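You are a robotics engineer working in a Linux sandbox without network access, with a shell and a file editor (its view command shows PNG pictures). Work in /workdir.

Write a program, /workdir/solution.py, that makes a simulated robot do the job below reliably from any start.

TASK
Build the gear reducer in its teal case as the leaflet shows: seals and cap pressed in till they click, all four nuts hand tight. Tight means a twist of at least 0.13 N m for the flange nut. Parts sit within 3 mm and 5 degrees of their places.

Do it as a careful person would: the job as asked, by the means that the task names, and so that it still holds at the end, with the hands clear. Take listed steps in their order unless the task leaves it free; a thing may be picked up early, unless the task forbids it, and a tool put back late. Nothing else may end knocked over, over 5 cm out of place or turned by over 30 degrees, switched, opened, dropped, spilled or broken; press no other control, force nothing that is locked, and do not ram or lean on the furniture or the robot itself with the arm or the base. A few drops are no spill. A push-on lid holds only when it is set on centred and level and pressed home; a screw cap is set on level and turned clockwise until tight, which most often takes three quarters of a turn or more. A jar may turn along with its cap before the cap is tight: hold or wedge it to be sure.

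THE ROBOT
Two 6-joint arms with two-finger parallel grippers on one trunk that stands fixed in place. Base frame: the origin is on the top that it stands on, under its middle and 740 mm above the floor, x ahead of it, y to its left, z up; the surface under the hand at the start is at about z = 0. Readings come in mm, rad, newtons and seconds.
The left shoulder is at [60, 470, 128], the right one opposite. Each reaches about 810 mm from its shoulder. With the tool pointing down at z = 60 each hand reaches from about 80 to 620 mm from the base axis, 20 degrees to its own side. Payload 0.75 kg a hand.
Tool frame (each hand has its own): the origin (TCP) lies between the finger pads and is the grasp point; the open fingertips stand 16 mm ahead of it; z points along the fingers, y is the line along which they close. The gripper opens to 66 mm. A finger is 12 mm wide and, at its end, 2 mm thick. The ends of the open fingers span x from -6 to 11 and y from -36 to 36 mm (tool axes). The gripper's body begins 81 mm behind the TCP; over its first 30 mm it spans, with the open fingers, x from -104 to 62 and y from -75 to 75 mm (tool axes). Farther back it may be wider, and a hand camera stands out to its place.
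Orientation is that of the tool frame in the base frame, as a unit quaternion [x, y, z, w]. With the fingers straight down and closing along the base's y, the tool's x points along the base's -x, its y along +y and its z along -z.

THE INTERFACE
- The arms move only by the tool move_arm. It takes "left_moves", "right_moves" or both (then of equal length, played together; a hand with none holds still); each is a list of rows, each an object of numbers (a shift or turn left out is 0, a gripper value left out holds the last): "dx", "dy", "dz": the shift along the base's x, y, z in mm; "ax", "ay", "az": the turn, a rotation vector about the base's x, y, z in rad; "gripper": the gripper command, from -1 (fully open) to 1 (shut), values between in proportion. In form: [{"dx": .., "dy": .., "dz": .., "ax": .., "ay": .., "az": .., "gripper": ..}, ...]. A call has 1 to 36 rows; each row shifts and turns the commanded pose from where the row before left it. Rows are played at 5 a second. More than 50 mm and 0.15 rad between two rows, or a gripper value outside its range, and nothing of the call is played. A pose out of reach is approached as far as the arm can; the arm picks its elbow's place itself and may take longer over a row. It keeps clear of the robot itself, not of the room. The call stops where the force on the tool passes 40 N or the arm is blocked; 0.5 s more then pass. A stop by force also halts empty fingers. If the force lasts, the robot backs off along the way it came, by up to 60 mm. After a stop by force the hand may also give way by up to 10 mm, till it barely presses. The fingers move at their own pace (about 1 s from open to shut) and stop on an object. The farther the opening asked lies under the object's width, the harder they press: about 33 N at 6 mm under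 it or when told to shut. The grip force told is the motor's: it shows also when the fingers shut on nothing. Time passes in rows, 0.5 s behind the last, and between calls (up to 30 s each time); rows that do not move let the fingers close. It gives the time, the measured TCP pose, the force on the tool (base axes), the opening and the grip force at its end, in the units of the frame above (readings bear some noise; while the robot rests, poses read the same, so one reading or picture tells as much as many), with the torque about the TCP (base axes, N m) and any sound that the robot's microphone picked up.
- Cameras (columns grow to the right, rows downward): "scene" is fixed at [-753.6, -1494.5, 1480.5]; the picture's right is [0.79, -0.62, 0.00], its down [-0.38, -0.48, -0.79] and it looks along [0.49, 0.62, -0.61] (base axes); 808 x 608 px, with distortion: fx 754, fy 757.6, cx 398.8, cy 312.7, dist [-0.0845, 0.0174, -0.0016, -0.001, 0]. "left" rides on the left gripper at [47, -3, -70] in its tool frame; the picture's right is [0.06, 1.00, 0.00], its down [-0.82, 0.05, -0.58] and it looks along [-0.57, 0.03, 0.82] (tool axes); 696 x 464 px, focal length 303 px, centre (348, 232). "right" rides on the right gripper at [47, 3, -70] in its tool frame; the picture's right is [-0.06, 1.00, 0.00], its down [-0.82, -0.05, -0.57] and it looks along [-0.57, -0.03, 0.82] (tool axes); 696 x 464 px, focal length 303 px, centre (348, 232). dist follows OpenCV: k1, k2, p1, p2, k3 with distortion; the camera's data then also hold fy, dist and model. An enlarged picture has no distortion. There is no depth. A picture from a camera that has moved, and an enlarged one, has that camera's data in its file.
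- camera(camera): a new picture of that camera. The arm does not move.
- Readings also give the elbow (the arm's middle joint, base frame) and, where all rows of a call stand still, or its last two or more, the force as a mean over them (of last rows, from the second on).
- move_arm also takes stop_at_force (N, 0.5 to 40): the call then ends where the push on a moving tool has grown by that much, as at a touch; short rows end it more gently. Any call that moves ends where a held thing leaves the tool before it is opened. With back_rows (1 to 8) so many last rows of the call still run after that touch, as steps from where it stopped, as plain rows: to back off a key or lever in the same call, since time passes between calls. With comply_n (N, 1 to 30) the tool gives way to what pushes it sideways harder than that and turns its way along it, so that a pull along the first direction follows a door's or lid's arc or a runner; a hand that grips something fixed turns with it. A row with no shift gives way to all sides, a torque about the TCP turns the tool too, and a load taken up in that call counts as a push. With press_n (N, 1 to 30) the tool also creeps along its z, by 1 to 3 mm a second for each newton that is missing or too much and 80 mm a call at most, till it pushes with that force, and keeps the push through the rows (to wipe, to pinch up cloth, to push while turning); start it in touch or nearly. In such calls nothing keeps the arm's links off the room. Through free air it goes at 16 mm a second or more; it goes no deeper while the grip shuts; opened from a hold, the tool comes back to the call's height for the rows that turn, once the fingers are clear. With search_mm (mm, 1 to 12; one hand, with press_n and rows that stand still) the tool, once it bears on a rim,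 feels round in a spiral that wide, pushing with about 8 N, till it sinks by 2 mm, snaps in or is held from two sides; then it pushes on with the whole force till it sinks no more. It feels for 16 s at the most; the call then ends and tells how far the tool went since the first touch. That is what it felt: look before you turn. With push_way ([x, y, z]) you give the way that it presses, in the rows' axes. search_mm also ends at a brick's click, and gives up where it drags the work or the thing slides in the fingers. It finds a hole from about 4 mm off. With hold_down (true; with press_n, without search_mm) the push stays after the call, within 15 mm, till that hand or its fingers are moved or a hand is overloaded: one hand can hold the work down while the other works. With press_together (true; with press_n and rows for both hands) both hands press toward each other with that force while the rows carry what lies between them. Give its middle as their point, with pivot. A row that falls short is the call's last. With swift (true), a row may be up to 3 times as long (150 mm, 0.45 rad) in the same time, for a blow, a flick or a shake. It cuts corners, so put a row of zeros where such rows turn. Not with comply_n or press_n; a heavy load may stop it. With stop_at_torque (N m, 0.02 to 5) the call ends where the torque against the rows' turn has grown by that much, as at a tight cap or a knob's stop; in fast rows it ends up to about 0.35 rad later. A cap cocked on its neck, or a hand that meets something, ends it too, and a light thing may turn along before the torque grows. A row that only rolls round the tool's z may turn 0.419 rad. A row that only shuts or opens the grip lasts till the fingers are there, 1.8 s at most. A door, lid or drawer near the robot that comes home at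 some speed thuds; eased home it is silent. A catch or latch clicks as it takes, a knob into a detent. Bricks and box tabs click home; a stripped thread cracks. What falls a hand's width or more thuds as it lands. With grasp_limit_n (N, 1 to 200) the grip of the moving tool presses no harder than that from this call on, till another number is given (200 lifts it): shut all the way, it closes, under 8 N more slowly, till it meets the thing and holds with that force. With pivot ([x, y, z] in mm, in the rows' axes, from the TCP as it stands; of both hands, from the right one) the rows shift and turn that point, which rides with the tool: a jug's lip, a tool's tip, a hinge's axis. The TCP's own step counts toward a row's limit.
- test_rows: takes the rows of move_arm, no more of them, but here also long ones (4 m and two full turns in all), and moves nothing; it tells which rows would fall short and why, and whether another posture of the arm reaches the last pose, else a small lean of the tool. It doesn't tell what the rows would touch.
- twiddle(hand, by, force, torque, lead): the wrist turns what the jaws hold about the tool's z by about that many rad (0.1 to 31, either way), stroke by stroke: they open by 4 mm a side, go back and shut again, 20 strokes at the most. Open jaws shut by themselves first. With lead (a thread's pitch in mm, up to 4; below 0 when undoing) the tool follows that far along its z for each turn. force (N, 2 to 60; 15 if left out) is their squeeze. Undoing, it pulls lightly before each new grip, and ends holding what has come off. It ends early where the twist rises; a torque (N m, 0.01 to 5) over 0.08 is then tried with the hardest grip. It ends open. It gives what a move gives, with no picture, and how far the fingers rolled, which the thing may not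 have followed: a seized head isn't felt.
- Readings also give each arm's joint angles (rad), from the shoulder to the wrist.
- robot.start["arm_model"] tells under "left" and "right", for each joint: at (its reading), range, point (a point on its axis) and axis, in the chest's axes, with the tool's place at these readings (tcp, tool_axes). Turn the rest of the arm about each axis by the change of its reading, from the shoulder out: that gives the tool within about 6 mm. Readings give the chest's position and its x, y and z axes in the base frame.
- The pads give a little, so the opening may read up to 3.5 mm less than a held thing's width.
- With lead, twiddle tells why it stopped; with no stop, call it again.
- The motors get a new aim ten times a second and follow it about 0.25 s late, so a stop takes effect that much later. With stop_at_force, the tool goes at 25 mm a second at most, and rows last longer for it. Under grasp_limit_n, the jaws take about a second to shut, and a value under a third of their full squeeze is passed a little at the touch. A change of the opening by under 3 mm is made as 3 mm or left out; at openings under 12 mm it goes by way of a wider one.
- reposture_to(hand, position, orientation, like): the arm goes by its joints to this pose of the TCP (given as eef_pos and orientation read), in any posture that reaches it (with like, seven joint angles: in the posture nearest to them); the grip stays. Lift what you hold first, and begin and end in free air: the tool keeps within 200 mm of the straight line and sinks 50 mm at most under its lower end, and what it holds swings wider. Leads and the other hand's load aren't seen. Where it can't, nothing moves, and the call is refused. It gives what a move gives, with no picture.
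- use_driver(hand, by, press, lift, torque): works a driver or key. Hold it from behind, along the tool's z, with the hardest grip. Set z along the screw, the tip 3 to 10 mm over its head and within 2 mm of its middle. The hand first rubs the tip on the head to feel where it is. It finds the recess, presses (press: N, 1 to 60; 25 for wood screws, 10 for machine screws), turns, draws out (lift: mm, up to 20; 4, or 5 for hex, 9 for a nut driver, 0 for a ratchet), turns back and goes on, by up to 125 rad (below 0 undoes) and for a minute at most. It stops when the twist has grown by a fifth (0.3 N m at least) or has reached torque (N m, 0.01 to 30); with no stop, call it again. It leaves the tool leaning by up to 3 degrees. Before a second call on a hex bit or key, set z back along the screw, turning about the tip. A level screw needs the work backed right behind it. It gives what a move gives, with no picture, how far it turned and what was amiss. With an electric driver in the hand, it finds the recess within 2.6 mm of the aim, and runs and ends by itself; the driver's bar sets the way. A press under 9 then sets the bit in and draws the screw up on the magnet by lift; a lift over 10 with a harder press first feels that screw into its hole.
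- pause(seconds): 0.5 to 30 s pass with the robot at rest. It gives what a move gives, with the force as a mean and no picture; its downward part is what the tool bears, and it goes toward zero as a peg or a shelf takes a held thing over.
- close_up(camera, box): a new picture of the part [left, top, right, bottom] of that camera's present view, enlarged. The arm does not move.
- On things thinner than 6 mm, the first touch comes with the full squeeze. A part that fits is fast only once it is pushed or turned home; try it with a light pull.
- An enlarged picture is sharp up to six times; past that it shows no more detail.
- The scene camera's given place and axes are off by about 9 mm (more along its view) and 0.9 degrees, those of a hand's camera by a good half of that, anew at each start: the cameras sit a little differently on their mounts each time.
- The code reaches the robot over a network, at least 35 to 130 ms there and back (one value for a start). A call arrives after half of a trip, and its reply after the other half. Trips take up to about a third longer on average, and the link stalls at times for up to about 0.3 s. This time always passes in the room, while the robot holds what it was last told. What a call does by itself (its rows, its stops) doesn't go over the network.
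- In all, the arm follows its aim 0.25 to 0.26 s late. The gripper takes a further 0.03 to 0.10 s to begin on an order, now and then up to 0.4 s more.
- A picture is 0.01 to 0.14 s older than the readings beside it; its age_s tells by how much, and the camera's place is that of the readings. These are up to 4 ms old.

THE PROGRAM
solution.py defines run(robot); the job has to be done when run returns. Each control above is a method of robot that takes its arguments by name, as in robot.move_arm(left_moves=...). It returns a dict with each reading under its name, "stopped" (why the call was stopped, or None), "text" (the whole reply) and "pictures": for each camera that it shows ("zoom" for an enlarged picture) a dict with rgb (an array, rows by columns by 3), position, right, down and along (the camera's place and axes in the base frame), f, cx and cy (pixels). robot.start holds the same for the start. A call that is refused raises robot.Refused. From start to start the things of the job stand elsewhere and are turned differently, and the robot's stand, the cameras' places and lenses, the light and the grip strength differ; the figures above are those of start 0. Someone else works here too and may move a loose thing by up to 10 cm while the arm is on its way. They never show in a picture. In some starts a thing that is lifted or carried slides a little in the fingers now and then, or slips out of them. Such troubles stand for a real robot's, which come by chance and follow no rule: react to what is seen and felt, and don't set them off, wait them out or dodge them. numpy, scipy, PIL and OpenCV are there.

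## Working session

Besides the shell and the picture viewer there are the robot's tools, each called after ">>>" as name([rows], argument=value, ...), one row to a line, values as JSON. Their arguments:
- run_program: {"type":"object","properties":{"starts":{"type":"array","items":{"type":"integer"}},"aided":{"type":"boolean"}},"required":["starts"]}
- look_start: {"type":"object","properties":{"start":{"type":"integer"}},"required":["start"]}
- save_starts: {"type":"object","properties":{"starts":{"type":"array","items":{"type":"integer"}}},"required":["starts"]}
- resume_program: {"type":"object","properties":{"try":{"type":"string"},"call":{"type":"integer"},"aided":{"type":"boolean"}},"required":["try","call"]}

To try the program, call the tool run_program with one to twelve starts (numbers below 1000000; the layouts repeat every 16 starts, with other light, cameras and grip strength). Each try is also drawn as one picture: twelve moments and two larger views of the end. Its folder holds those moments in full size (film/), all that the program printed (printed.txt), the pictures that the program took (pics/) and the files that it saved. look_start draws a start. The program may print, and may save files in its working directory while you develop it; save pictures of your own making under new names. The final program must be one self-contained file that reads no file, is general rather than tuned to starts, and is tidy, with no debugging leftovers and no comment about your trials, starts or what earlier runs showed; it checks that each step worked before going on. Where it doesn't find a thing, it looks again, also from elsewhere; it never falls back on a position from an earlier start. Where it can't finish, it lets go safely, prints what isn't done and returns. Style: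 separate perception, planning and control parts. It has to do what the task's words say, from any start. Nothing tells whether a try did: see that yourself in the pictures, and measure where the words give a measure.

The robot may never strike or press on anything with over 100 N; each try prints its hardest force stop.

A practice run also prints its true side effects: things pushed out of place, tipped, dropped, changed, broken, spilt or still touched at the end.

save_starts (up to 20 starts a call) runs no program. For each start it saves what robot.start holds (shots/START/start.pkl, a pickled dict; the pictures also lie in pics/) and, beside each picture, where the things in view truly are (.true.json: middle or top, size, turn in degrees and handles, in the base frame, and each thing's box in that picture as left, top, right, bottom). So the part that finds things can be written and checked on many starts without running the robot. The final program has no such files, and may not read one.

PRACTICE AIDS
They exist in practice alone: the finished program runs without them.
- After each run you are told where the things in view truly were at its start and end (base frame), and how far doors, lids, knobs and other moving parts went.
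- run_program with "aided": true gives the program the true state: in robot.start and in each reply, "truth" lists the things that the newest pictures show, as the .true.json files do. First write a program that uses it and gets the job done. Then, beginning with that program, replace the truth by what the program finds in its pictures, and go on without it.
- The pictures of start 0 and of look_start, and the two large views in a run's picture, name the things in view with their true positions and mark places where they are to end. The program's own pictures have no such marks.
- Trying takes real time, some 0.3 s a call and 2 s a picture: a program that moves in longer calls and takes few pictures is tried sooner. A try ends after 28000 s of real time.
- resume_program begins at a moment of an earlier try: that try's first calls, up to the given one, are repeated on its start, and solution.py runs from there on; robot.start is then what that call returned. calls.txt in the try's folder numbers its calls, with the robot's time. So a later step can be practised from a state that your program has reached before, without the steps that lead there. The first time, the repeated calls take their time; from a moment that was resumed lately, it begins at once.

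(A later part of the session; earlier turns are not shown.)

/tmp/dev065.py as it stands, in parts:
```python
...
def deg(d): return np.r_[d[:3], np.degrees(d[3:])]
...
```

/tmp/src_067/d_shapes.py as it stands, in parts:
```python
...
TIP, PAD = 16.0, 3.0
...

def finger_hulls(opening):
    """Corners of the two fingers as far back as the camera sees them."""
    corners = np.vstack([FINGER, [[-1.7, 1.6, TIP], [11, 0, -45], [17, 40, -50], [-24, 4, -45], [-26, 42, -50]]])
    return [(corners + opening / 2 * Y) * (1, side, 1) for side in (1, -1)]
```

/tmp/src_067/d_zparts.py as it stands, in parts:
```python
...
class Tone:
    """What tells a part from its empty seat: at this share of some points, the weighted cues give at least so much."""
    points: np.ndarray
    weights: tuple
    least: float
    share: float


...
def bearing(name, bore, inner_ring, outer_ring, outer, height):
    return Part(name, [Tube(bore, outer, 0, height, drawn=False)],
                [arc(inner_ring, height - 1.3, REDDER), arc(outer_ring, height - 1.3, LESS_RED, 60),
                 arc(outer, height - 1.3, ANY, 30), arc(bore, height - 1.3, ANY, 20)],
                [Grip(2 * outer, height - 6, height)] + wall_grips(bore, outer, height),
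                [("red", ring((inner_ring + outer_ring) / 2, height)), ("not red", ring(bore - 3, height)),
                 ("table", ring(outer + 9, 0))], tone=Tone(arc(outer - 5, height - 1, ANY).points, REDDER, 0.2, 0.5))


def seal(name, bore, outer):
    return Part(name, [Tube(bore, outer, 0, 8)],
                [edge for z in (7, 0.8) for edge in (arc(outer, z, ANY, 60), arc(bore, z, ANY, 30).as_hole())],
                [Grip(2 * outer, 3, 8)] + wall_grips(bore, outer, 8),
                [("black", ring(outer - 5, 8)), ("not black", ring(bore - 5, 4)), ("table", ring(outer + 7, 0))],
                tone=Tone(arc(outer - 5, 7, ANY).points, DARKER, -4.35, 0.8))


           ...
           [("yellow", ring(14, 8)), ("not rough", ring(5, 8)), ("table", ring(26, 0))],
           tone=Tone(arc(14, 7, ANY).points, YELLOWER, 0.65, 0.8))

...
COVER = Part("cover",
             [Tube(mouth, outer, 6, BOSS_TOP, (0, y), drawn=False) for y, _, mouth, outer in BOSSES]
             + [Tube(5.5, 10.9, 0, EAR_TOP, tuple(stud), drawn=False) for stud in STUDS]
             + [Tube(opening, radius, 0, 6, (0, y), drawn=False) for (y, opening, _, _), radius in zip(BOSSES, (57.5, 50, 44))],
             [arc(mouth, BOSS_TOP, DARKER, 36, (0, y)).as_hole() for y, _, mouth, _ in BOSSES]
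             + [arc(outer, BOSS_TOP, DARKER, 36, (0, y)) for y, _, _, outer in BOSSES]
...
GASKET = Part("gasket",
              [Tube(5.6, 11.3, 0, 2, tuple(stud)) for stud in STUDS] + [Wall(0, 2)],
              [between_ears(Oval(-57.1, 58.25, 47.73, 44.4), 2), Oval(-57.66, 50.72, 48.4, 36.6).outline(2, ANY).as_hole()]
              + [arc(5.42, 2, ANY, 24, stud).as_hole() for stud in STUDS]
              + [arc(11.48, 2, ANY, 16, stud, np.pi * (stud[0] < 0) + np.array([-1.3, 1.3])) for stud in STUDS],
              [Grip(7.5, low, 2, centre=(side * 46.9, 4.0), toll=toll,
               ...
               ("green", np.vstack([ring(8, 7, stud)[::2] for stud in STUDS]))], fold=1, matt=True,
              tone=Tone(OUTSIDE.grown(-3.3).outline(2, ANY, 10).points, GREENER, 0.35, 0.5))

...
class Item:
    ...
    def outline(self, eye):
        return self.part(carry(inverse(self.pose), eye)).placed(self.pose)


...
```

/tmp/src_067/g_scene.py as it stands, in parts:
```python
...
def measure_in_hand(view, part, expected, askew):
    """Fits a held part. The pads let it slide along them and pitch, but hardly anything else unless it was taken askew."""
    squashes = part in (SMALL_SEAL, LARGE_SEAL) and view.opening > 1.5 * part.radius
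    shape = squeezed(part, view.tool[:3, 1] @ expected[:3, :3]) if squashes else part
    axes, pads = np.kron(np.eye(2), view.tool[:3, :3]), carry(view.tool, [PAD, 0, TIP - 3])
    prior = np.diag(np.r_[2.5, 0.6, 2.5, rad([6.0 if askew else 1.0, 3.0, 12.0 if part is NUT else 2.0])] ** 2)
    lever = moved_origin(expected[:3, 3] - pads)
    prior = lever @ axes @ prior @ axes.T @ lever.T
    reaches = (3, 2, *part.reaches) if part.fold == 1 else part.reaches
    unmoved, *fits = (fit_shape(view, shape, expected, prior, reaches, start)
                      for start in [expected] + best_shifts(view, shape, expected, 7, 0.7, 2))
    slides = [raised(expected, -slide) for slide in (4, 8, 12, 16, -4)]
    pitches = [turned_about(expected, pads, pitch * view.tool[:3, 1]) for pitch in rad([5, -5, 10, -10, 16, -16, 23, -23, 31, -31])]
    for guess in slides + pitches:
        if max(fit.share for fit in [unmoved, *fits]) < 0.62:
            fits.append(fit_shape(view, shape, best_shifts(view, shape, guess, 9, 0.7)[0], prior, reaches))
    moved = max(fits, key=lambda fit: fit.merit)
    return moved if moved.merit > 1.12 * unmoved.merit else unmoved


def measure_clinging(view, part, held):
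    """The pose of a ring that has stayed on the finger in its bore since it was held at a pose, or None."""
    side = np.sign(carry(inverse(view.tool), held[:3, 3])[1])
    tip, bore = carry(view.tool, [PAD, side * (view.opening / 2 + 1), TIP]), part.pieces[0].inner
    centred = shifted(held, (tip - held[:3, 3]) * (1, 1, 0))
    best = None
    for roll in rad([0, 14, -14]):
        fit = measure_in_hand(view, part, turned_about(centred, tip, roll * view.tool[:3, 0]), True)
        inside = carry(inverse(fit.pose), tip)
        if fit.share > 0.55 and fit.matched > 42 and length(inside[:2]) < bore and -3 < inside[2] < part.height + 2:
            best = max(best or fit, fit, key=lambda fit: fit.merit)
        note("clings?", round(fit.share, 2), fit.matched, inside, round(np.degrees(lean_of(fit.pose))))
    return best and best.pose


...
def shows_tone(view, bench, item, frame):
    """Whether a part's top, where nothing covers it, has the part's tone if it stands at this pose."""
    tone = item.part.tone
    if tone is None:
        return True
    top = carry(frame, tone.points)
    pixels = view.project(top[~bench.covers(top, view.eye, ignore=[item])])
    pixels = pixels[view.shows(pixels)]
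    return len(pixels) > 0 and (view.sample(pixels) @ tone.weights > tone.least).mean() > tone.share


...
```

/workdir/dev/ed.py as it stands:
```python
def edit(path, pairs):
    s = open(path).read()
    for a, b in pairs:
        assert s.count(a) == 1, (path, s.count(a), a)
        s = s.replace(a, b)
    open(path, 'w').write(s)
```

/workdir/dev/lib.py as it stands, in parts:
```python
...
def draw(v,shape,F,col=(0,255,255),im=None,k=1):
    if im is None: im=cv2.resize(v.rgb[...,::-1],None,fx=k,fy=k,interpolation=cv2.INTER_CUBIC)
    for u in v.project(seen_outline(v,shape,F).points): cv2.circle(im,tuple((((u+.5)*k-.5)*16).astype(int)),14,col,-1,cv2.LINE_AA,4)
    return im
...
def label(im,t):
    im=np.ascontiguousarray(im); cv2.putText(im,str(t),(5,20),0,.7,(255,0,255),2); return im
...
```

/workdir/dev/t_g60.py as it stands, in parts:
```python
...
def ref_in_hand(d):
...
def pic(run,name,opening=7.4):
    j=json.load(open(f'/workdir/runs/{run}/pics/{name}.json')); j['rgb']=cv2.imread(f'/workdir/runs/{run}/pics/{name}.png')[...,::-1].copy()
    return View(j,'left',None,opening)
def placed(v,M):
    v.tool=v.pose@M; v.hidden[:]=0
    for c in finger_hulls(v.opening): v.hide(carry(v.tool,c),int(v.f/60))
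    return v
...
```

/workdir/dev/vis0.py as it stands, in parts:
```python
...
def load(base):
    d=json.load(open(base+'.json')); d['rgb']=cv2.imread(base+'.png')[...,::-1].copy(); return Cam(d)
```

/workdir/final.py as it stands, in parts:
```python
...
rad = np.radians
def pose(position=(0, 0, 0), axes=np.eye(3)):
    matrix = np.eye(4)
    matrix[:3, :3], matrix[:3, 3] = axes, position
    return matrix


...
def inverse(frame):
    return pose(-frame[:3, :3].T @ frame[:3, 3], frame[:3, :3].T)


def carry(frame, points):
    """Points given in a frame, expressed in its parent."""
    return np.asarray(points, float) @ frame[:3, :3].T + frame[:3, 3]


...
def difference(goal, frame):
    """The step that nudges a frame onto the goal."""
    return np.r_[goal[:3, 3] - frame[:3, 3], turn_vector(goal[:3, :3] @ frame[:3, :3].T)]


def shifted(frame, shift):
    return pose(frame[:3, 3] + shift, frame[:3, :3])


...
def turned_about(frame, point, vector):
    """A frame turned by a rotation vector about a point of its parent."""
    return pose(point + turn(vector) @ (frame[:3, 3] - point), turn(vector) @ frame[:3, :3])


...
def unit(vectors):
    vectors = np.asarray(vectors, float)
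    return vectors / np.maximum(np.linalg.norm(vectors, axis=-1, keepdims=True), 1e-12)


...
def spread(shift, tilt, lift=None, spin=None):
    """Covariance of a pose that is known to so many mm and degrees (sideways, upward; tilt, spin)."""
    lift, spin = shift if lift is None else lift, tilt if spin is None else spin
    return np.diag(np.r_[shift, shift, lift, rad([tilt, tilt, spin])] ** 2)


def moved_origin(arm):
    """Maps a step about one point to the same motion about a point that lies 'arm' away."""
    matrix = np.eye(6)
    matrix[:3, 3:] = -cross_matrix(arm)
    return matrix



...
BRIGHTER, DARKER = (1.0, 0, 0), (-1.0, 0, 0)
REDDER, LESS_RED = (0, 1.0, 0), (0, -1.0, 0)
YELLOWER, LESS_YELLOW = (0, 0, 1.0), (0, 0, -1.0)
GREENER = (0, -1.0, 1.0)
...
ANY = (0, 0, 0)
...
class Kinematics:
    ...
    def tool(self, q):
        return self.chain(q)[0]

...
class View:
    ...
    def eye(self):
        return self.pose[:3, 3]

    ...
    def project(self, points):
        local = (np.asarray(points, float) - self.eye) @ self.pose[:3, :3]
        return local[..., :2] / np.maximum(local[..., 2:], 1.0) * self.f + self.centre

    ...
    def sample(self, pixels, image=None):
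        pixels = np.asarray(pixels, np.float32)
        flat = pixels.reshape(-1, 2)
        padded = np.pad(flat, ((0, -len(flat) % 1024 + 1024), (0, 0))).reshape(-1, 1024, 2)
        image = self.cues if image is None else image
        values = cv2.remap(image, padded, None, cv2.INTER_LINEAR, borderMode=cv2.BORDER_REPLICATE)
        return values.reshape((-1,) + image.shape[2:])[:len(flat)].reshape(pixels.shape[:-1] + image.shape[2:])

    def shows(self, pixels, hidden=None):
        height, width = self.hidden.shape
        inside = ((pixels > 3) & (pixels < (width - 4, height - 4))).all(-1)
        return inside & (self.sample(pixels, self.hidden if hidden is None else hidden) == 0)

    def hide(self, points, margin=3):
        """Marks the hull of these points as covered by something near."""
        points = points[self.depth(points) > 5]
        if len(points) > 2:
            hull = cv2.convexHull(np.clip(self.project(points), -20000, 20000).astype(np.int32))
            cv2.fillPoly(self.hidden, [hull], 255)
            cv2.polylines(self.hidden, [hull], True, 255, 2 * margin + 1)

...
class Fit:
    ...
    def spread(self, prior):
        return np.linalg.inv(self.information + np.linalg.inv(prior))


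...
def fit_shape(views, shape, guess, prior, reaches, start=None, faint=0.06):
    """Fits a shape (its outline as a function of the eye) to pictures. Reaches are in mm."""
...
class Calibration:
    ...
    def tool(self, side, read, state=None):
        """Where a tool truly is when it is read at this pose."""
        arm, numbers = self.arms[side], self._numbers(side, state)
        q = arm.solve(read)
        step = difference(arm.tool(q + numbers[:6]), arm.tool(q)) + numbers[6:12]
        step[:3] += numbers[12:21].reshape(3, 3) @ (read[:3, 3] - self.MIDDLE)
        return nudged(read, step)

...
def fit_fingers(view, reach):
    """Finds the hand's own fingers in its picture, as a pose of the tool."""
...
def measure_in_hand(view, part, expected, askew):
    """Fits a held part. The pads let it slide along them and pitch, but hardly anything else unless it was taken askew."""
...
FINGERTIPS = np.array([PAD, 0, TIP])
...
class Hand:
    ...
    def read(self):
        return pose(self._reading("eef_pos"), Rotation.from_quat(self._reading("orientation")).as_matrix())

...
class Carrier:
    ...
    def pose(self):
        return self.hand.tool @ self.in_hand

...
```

View /workdir/pics/a.png

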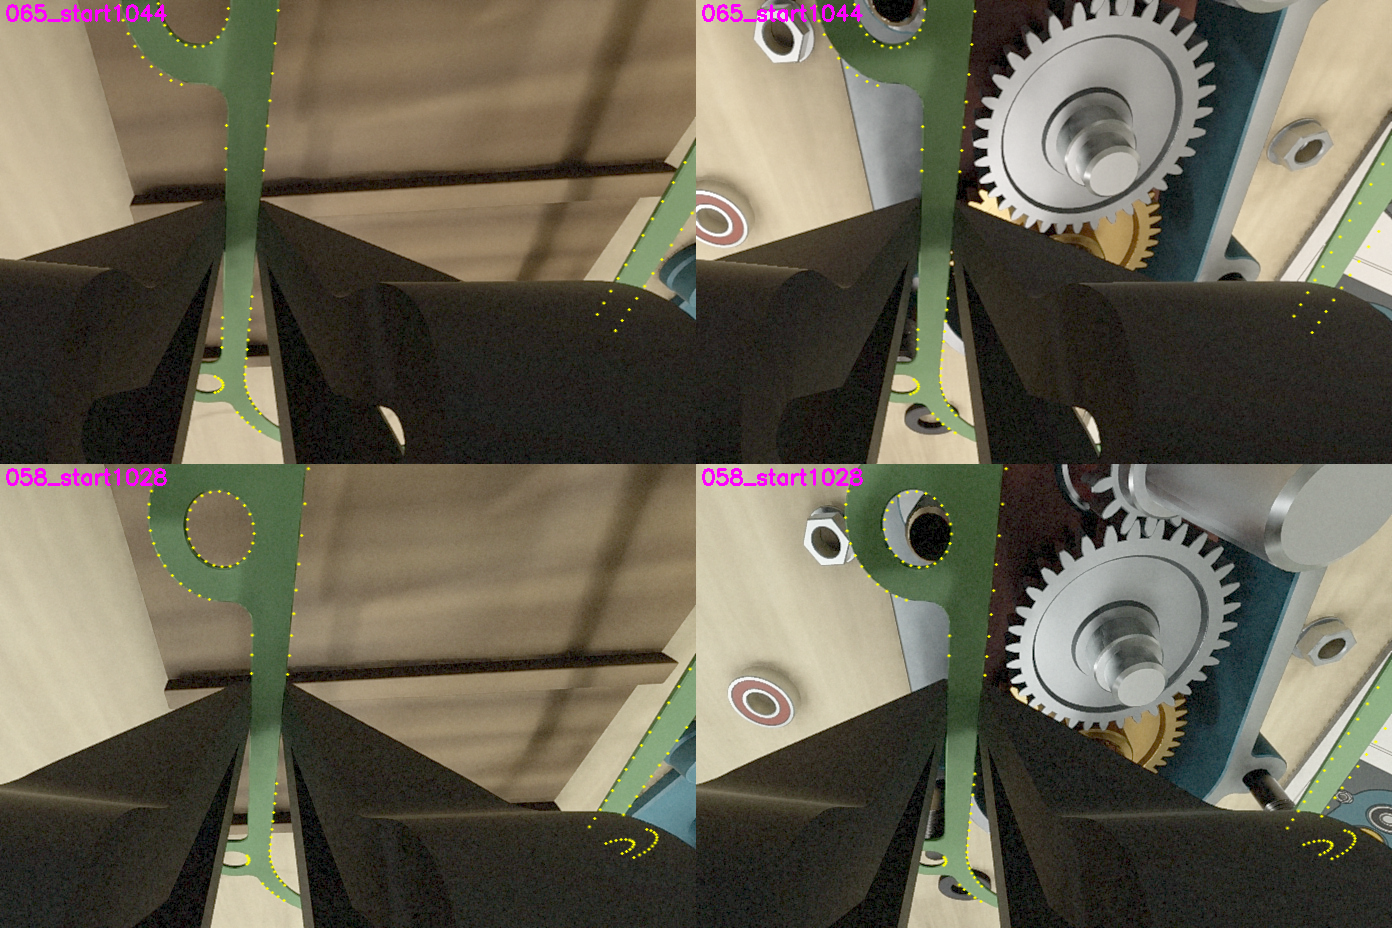

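```bash
cd /workdir; cat > /tmp/e2.py <<'EOF'
exec(open('/workdir/dev/ed.py').read())
edit('src/g_scene.py', [
('''    reaches = (3, 2, *part.reaches) if part.fold == 1 else part.reaches
    unmoved, *fits''', '''    reaches = (3, 2, *part.reaches) if part is COVER else part.reaches
    unmoved, *fits'''),
('''def measure_clinging(''', '''def measure_pinched(view, expected):
    """Fits the held gasket, of which little shows. It may roll between the fingertips, but hardly shifts there."""
    for side in (1, -1):
        view.hide(carry(view.tool, KNUCKLE * (1, side, 1)))
    band, pads = unit(np.cross(view.tool[:3, 1], expected[:3, 2])), carry(view.tool, [PAD, 0, TIP - 3])
    axes = np.kron(np.eye(2), np.c_[band, np.cross(expected[:3, 2], band), expected[:3, 2]])
    lever = moved_origin(expected[:3, 3] - pads) @ axes
    prior = lever @ np.diag(np.r_[1.0, 0.5, 1.0, rad([4.0, 1.5, 1.0])] ** 2) @ lever.T

    def fitted(roll, pitch=0.0, slide=0.0):
        guess = turned_about(shifted(expected, slide * band), pads, axes[:3, :3] @ rad([roll, pitch, 0]))
        return fit_shape(view, GASKET, guess, prior, (2, *GASKET.reaches))

    def merit(fit):
        pixels = view.project(carry(fit.pose, GASKET.tone.points))
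        return fit.merit * GASKET.tone.fits(view.sample(pixels[view.shows(pixels)]))

    unmoved, fits = fitted(0), [fitted(roll) for roll in (3, -3, 6, -6, 9, -9, 12, -12, 16, -16, 20, -20)]
    if max(fit.share for fit in [unmoved, *fits]) < 0.6:
        fits += [fitted(roll, pitch, slide) for roll in (0, 4, -4) for pitch, slide in ((5, 0), (-5, 0), (0, 3), (0, -3))]
    moved = max(fits, key=merit)
    return moved if merit(moved) > 1.1 * merit(unmoved) else unmoved


def measure_clinging('''),
('''    pixels = pixels[view.shows(pixels)]
    return len(pixels) > 0 and (view.sample(pixels) @ tone.weights > tone.least).mean() > tone.share
''', '''    return tone.fits(view.sample(pixels[view.shows(pixels)])) > tone.share
'''),
])
edit('src/d_zparts.py', [
('''    """What tells a part from its empty seat: at this share of some points, the weighted cues give at least so much."""
    points: np.ndarray
    weights: tuple
    least: float
    share: float
''', '''    """What tells a part from its empty seat: at a share of these points, each weighting of the cues gives at least so much."""
    points: np.ndarray
    least: dict
    share: float

    def fits(self, cues):
        """The share of these samples that have the tone."""
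        return np.all([cues @ weights > least for weights, least in self.least.items()], axis=0).sum() / max(len(cues), 1)
'''),
('REDDER, 0.2, 0.5))', '{REDDER: 0.2}, 0.5))'),
('DARKER, -4.35, 0.8))', '{DARKER: -4.35, REDDER: -0.3, LESS_RED: -0.3}, 0.8))'),
('YELLOWER, 0.65, 0.8))', '{YELLOWER: 0.65}, 0.8))'),
('outline(2, ANY, 10).points, GREENER, 0.35, 0.5))', 'outline(2, ANY, 30).points, {GREENER: 0.35}, 0.5))'),
])
edit('src/d_shapes.py', [
('''def finger_hulls(opening):''', '''# The link that a nearly shut finger brings into its camera's view.
KNUCKLE = np.array([[x, y, z] for x in (-25, 21.5) for y in (16, 50) for z in (-50, -38)])


def finger_hulls(opening):'''),
])
EOF
python /tmp/e2.py; sed -n 50,74p src/d_shapes.py
cat > dev/t_g64.py <<'EOF'
__name__='x'; exec(open('/workdir/dev/t_g60.py').read())
H,M=pickle.load(open('/tmp/g60.pkl','rb')); run='067_start1060'
best=None
v=placed(pic(run,'450_zoom'),M)
for dx in (-2,0,2):
  for dy in (-5,-3,-1):
    for dz in (-2,0,2):
        M2=shifted(M,np.array([dx,dy,dz])); v=placed(v,M2); f=measure_pinched(v,v.tool@H)
        if best is None or f.merit>best[0]: best=(f.merit,M2,(dx,dy,dz),f.share)
print(best[2:]); M=best[1]; H0=H; ims=[]
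for n in (450,452,456,460,463,467,471,474,477,481,486,489,493,497):
    v=placed(pic(run,f'{n}_zoom'),M); t=time.time()
    fit=measure_pinched(v,v.tool@H); new=inverse(v.tool)@fit.pose
    moved=np.linalg.norm(carry(fit.pose-v.tool@H,GASKET.hull),axis=1).max()
    print(n,round(fit.share,2),fit.matched,round(moved,1),deg(difference(new,H0)),carry(inverse(new),FINGERTIPS),round(time.time()-t,1),flush=True)
    if fit.share>(0.35 if moved<3 else 0.52): H=new
    v.rgb=np.clip(255*(v.rgb/255.)**0.55,0,255).astype(np.uint8); v.rgb[v.hidden>0,0]=70
    ims.append(label(draw(v,GASKET,fit.pose),n))
cv2.imwrite('/workdir/pics/a.png',np.vstack([np.hstack(r) for r in ([ims[0],ims[3]],[ims[10],ims[12]])]))
EOF
python dev/t_g64.py
```

```text
# A finger in the tool's frame, with y counted from its pad: the corners of its tip and of its root.
TIP, PAD = 16.0, 3.0
FINGER = np.array([[8.3, 0, TIP], [-1.7, 0, TIP], [8.3, 1.57, TIP], [-15.7, 3.94, -20], [13.6, 22.3, -20]])


def finger_outline(opening):
    pieces = []
    for side in (1, -1):
        near, far, back, far_root, near_root = (FINGER + opening / 2 * Y) * (1, side, 1)
        pieces += [segment(near, far, -side * Y, BRIGHTER, 14),
                   segment(far + 0.05 * (far_root - far), far_root, -side * Y, BRIGHTER, 20),
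                   segment(back + 0.03 * (near_root - back), back + 0.6 * (near_root - back), X + Z, BRIGHTER, 20),
                   segment(near + 0.5 * side * Y, near + 1.3 * side * Y, X + Z, BRIGHTER, 3)]
    return Outline.join(pieces)


# The link that a nearly shut finger brings into its camera's view.
KNUCKLE = np.array([[x, y, z] for x in (-25, 21.5) for y in (16, 50) for z in (-50, -38)])


def finger_hulls(opening):
    """Corners of the two fingers as far back as the camera sees them."""
    corners = np.vstack([FINGER, [[-1.7, 1.6, TIP], [11, 0, -45], [17, 40, -50], [-24, 4, -45], [-26, 42, -50]]])
    return [(corners + opening / 2 * Y) * (1, side, 1) for side in (1, -1)]
((0, -1, 2), 0.7166666666666667)
450 0.72 43 12.4 [-3.32  0.01 -3.88 -4.91 -0.46  1.15] [-47.2    4.83  -4.09] 0.4
452 0.59 36 0.7 [-3.24 -0.02 -3.94 -4.86 -0.1   1.14] [-47.18   4.71  -4.17] 0.3
456 0.59 36 3.7 [-3.48 -0.11 -5.33 -6.64  0.23  1.4 ] [-47.38   4.72  -4.09] 0.2
460 0.63 39 2.1 [-3.44  0.03 -4.74 -5.63  0.24  1.31] [-47.37   4.72  -4.33] 0.2
463 0.64 39 0.7 [-3.34  0.02 -4.45 -5.31  0.12  1.23] [-47.31   4.7   -4.3 ] 0.2
467 0.61 38 0.3 [-3.38  0.05 -4.48 -5.19  0.24  1.29] [-47.34   4.66  -4.42] 0.2
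471 0.7 43 0.8 [-3.29  0.08 -4.16 -4.94  0.05  1.17] [-47.31   4.7   -4.32] 0.2
474 0.55 34 1.2 [-3.34  0.08 -4.25 -4.82 -0.5   1.2 ] [-47.31   4.76  -4.52] 0.4
477 0.58 36 0.9 [-3.3   0.1  -3.95 -4.36 -0.6   1.15] [-47.26   4.77  -4.61] 0.4
481 0.62 37 1.1 [-3.39  0.1  -4.42 -4.73 -0.34  1.24] [-47.34   4.73  -4.76] 0.2
486 0.43 24 14.2 [ -4.45  -1.01  -9.31 -10.8   -0.52   2.5 ] [-47.45   4.83  -4.72] 0.4
489 0.3 32 45.9 [-1.19 -0.44 12.23 15.4  -0.12 -1.69] [-46.57   4.81  -4.64] 0.4
493 0.47 23 24.0 [ -4.56  -2.13 -12.92 -15.29  -0.18   2.93] [-47.61   4.58  -4.72] 0.4
497 0.29 16 10.4 [-6.72 -0.42 -7.48 -9.13 -0.49  1.9 ] [-47.27   7.62  -4.58] 0.3
```

View /workdir/pics/a.png

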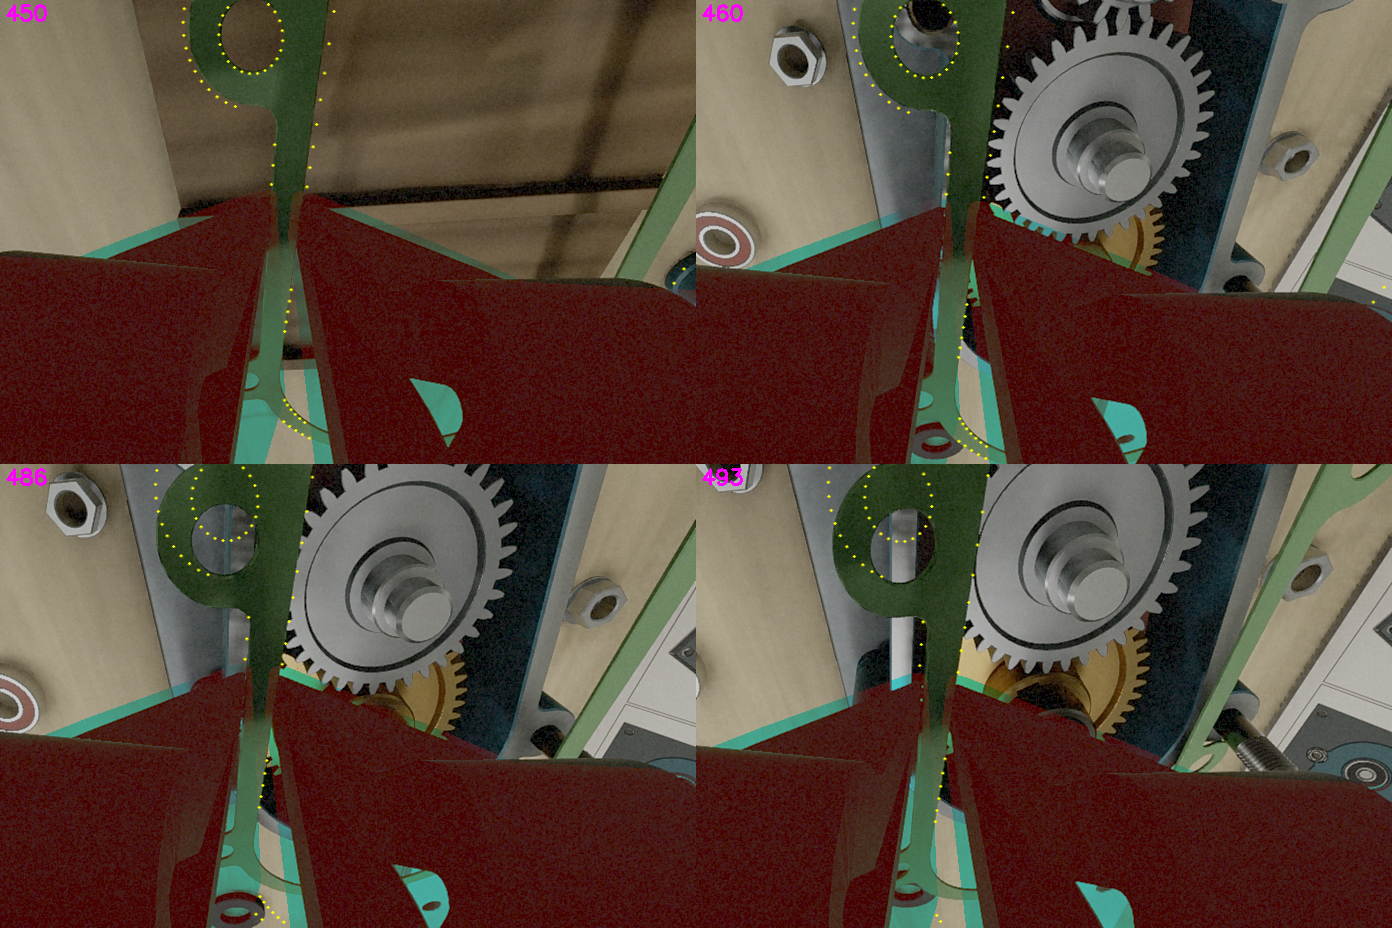

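```bash
cd /workdir; ls runs/067_start1060/pics | grep left.png | head -5; cat > dev/t_g65.py <<'EOF'
__name__='x'; exec(open('/workdir/dev/t_g60.py').read())
H,M0=ref_in_hand('065_start1044')
for run,ns in (('067_start1060',(450,452,456,460,463,467,471,474,477,481,486,489,493,497)),('067_start1067',(413,415)),('067_start1058',(459,))):
    v=placed(pic(run,'000_left',66.0),M0); fit=fit_fingers(v,12); M=inverse(v.pose)@fit.pose; print(run,'fingers',fit.share,M[:3,3])
    pickle.dump((H,M),open(f'/tmp/g{run[-4:]}.pkl','wb'))
H,M=pickle.load(open('/tmp/g1060.pkl','rb')); run='067_start1060'; ims=[]
for n in (450,460,486,493):
    v=placed(pic(run,f'{n}_zoom'),M); pads=carry(v.tool,FINGERTIPS-3*Z)
    for side in (1,-1): v.hide(carry(v.tool,KNUCKLE*(1,side,1)))
    E=v.tool@H
    fits=[fit_shape(v,GASKET,turned_about(v.tool@pose([dx,0,dz])@H,pads,rad(r)*E[:3,1]+rad(p)*v.tool[:3,1]),spread(3,2),(3,2,*GASKET.reaches)) for dx in (-6,-2,2) for dz in (0,3,6) for r in (-15,-8,-3,0,3,8,15) for p in ((0,) if n<470 else (0,6,-6))]
    for f in sorted(fits,key=lambda f:-f.matched)[:2]: print(n,round(f.share,2),f.matched,deg(difference(inverse(v.tool)@f.pose,H)),carry(inverse(f.pose)@v.tool,FINGERTIPS))
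    fit=max(fits,key=lambda f:f.matched)
    v.rgb=np.clip(255*(v.rgb/255.)**0.55,0,255).astype(np.uint8)
    ims.append(label(draw(v,GASKET,fit.pose),n))
cv2.imwrite('/workdir/pics/a.png',np.vstack([np.hstack(ims[:2]),np.hstack(ims[2:])]))
EOF
python dev/t_g65.py
```

```text
000_left.png
081_left.png
084_left.png
086_left.png
089_left.png
067_start1060 fingers 0.9385964912280702 [ 4.21 -6.76 86.69]
067_start1067 fingers 0.9473684210526315 [-6.96 -2.8  79.62]
067_start1058 fingers 0.6666666666666666 [-3.04 -1.94 94.7 ]
450 0.6 52 [-6.66  0.03  0.93  0.59 -1.62 -0.34] [-45.98   9.34  -4.39]
450 0.42 47 [-4.1  -2.03 10.82 15.05 -2.78 -2.07] [-44.23   7.54  -5.67]
460 0.58 52 [-6.86  0.24  3.05  0.81 -2.21 -0.  ] [-46.19   9.54  -2.4 ]
460 0.58 46 [-6.9   0.12 -1.02 -3.03 -1.12  0.43] [-46.42   9.13  -3.34]
486 0.65 60 [-3.54 -0.46  7.73  8.05  4.37 -1.23] [-45.83   6.87  -3.41]
486 0.65 60 [-3.56 -0.46  7.76  8.02  4.37 -1.21] [-45.83   6.89  -3.36]
493 0.41 47 [-3.1  -1.8  15.81 14.59  3.96 -2.51] [-45.64   8.24  -0.7 ]
493 0.49 46 [-5.91 -0.07 10.    4.53  5.34 -0.86] [-46.04  10.03   1.04]
```

View /workdir/pics/a.png

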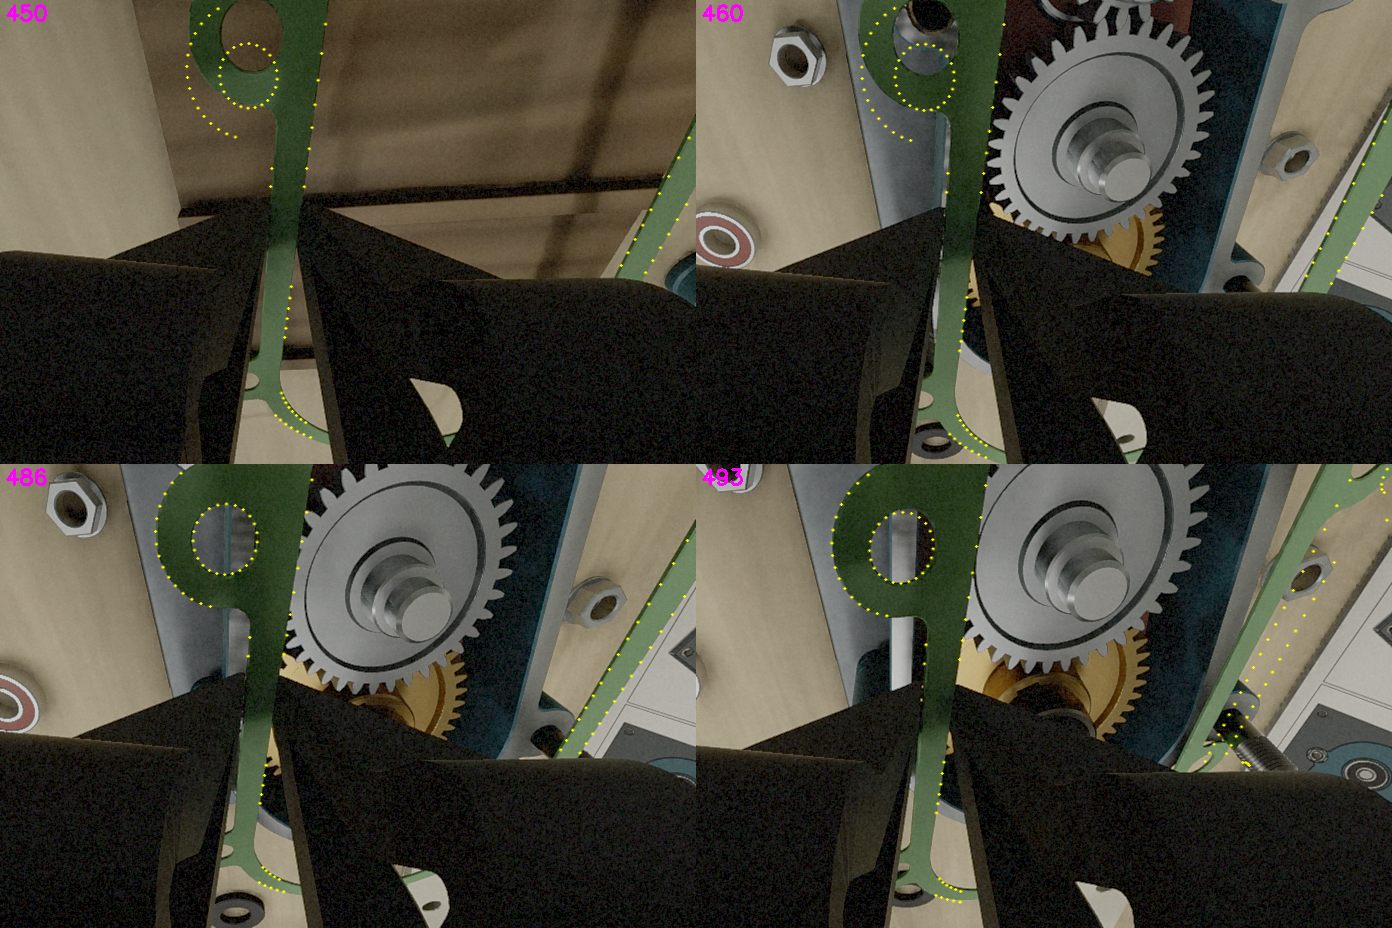

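```bash
cd /workdir; cat > dev/t_g64.py <<'EOF'
__name__='x'; exec(open('/workdir/dev/t_g60.py').read())
ims=[]
for run,ns in (('067_start1060',(450,452,456,460,463,467,471,474,477,481,486,489,493,497)),('067_start1067',(413,415))):
  for fn in (lambda v,e:measure_in_hand(v,GASKET,e,True),measure_pinched)[int(sys.argv[1]):]:
    H,M=pickle.load(open(f'/tmp/g{run[-4:]}.pkl','rb')); H0=H
    for n in ns:
        v=placed(pic(run,f'{n}_zoom'),M); t=time.time()
        fit=fn(v,v.tool@H); new=inverse(v.tool)@fit.pose
        moved=np.linalg.norm(carry(fit.pose-v.tool@H,GASKET.hull),axis=1).max()
        print(n,round(fit.share,2),fit.matched,round(moved,1),deg(difference(new,H0))[3:],carry(inverse(new),FINGERTIPS),round(time.time()-t,1),flush=True)
        if fit.share>(0.35 if moved<3 else 0.52): H=new
        v.rgb=np.clip(255*(v.rgb/255.)**0.55,0,255).astype(np.uint8)
        if fn is measure_pinched: ims.append(label(draw(v,GASKET,fit.pose),n))
cv2.imwrite('/workdir/pics/a.png',np.vstack([np.hstack(r) for r in ([ims[0],ims[3]],[ims[9],ims[10]],[ims[12],ims[14]])]))
EOF
python dev/t_g64.py 0
```

```text
450 0.63 52 7.5 [-0.88 -1.07 -0.11] [-46.42   3.49  -8.14] 0.2
452 0.49 40 0.7 [-1.21 -0.85 -0.09] [-46.4    3.41  -7.82] 0.4
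456 0.51 41 1.1 [-1.19 -0.49  0.02] [-46.51   3.57  -8.22] 0.4
460 0.58 51 5.0 [ 0.19  0.11 -0.47] [-45.92   6.98  -7.95] 0.4
463 0.52 46 0.5 [-0.04  0.01 -0.46] [-45.98   7.35  -7.69] 0.4
467 0.52 46 0.7 [-0.29  0.02 -0.36] [-45.99   7.77  -7.21] 0.4
471 0.5 43 2.5 [-0.34 -0.81 -0.17] [-46.28   6.23  -6.59] 0.4
474 0.49 47 9.0 [ 0.64 -2.84  0.02] [-46.17   9.8   -2.42] 0.4
477 0.54 51 8.9 [ 0.6  -2.65 -0.04] [-46.12  10.52  -2.63] 0.4
481 0.57 53 1.5 [ 0.65 -3.32 -0.22] [-46.18   9.92  -2.55] 0.4
486 0.49 50 30.0 [ 0.43  7.53 -0.62] [-47.93   4.49   5.05] 0.4
489 0.41 48 68.0 [ 0.23 27.51  0.13] [-42.35   6.51   3.7 ] 0.4
493 0.46 41 22.2 [0.85 7.1  0.34] [-46.41   8.87  -1.86] 0.4
497 0.45 43 32.2 [ 0.22 11.61 -0.93] [-45.71   8.13  -0.62] 0.4
450 0.59 44 7.7 [ 1.17 -4.16 -0.  ] [-46.79   2.97  -4.04] 0.3
452 0.63 49 2.9 [ 2.15 -3.86  0.13] [-46.68   3.34  -3.71] 0.2
456 0.67 52 0.2 [ 2.26 -3.77  0.13] [-46.7    3.42  -3.82] 0.2
460 0.61 47 0.4 [ 2.25 -3.89  0.24] [-46.62   3.44  -3.86] 0.2
463 0.58 45 0.2 [ 2.38 -3.91  0.19] [-46.61   3.39  -4.  ] 0.3
467 0.6 46 0.1 [ 2.36 -3.92  0.2 ] [-46.61   3.41  -3.91] 0.4
471 0.62 48 0.1 [ 2.4  -3.93  0.19] [-46.61   3.42  -3.89] 0.2
474 0.62 48 1.6 [ 2.19 -4.57  0.26] [-46.58   3.48  -4.  ] 0.2
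477 0.57 44 0.3 [ 2.19 -4.7   0.25] [-46.61   3.5   -4.02] 0.3
481 0.68 52 0.2 [ 2.27 -4.72  0.21] [-46.6    3.57  -3.98] 0.2
486 0.42 23 39.3 [-15.13  -4.79   2.27] [-47.95   3.74  -3.84] 0.3
489 0.39 28 13.6 [-2.21  0.5   1.07] [-46.85   3.47  -4.14] 0.3
493 0.38 19 36.3 [-13.87  -4.63   1.87] [-47.54   3.63  -3.91] 0.3
497 0.31 21 9.7 [-1.89 -4.63  0.56] [-46.43   6.28  -4.05] 0.3
413 0.41 49 2.7 [0.28 0.89 0.08] [-46.97   3.77  -4.8 ] 0.4
415 0.24 30 24.0 [0.31 1.14 0.35] [-47.77  -3.22  17.69] 0.4
413 0.59 58 8.8 [ 3.36  0.22 -0.46] [-46.48   4.87  -3.33] 0.3
415 0.17 13 9.8 [-0.68  0.2   0.19] [-46.98   1.66  -3.35] 0.4
```

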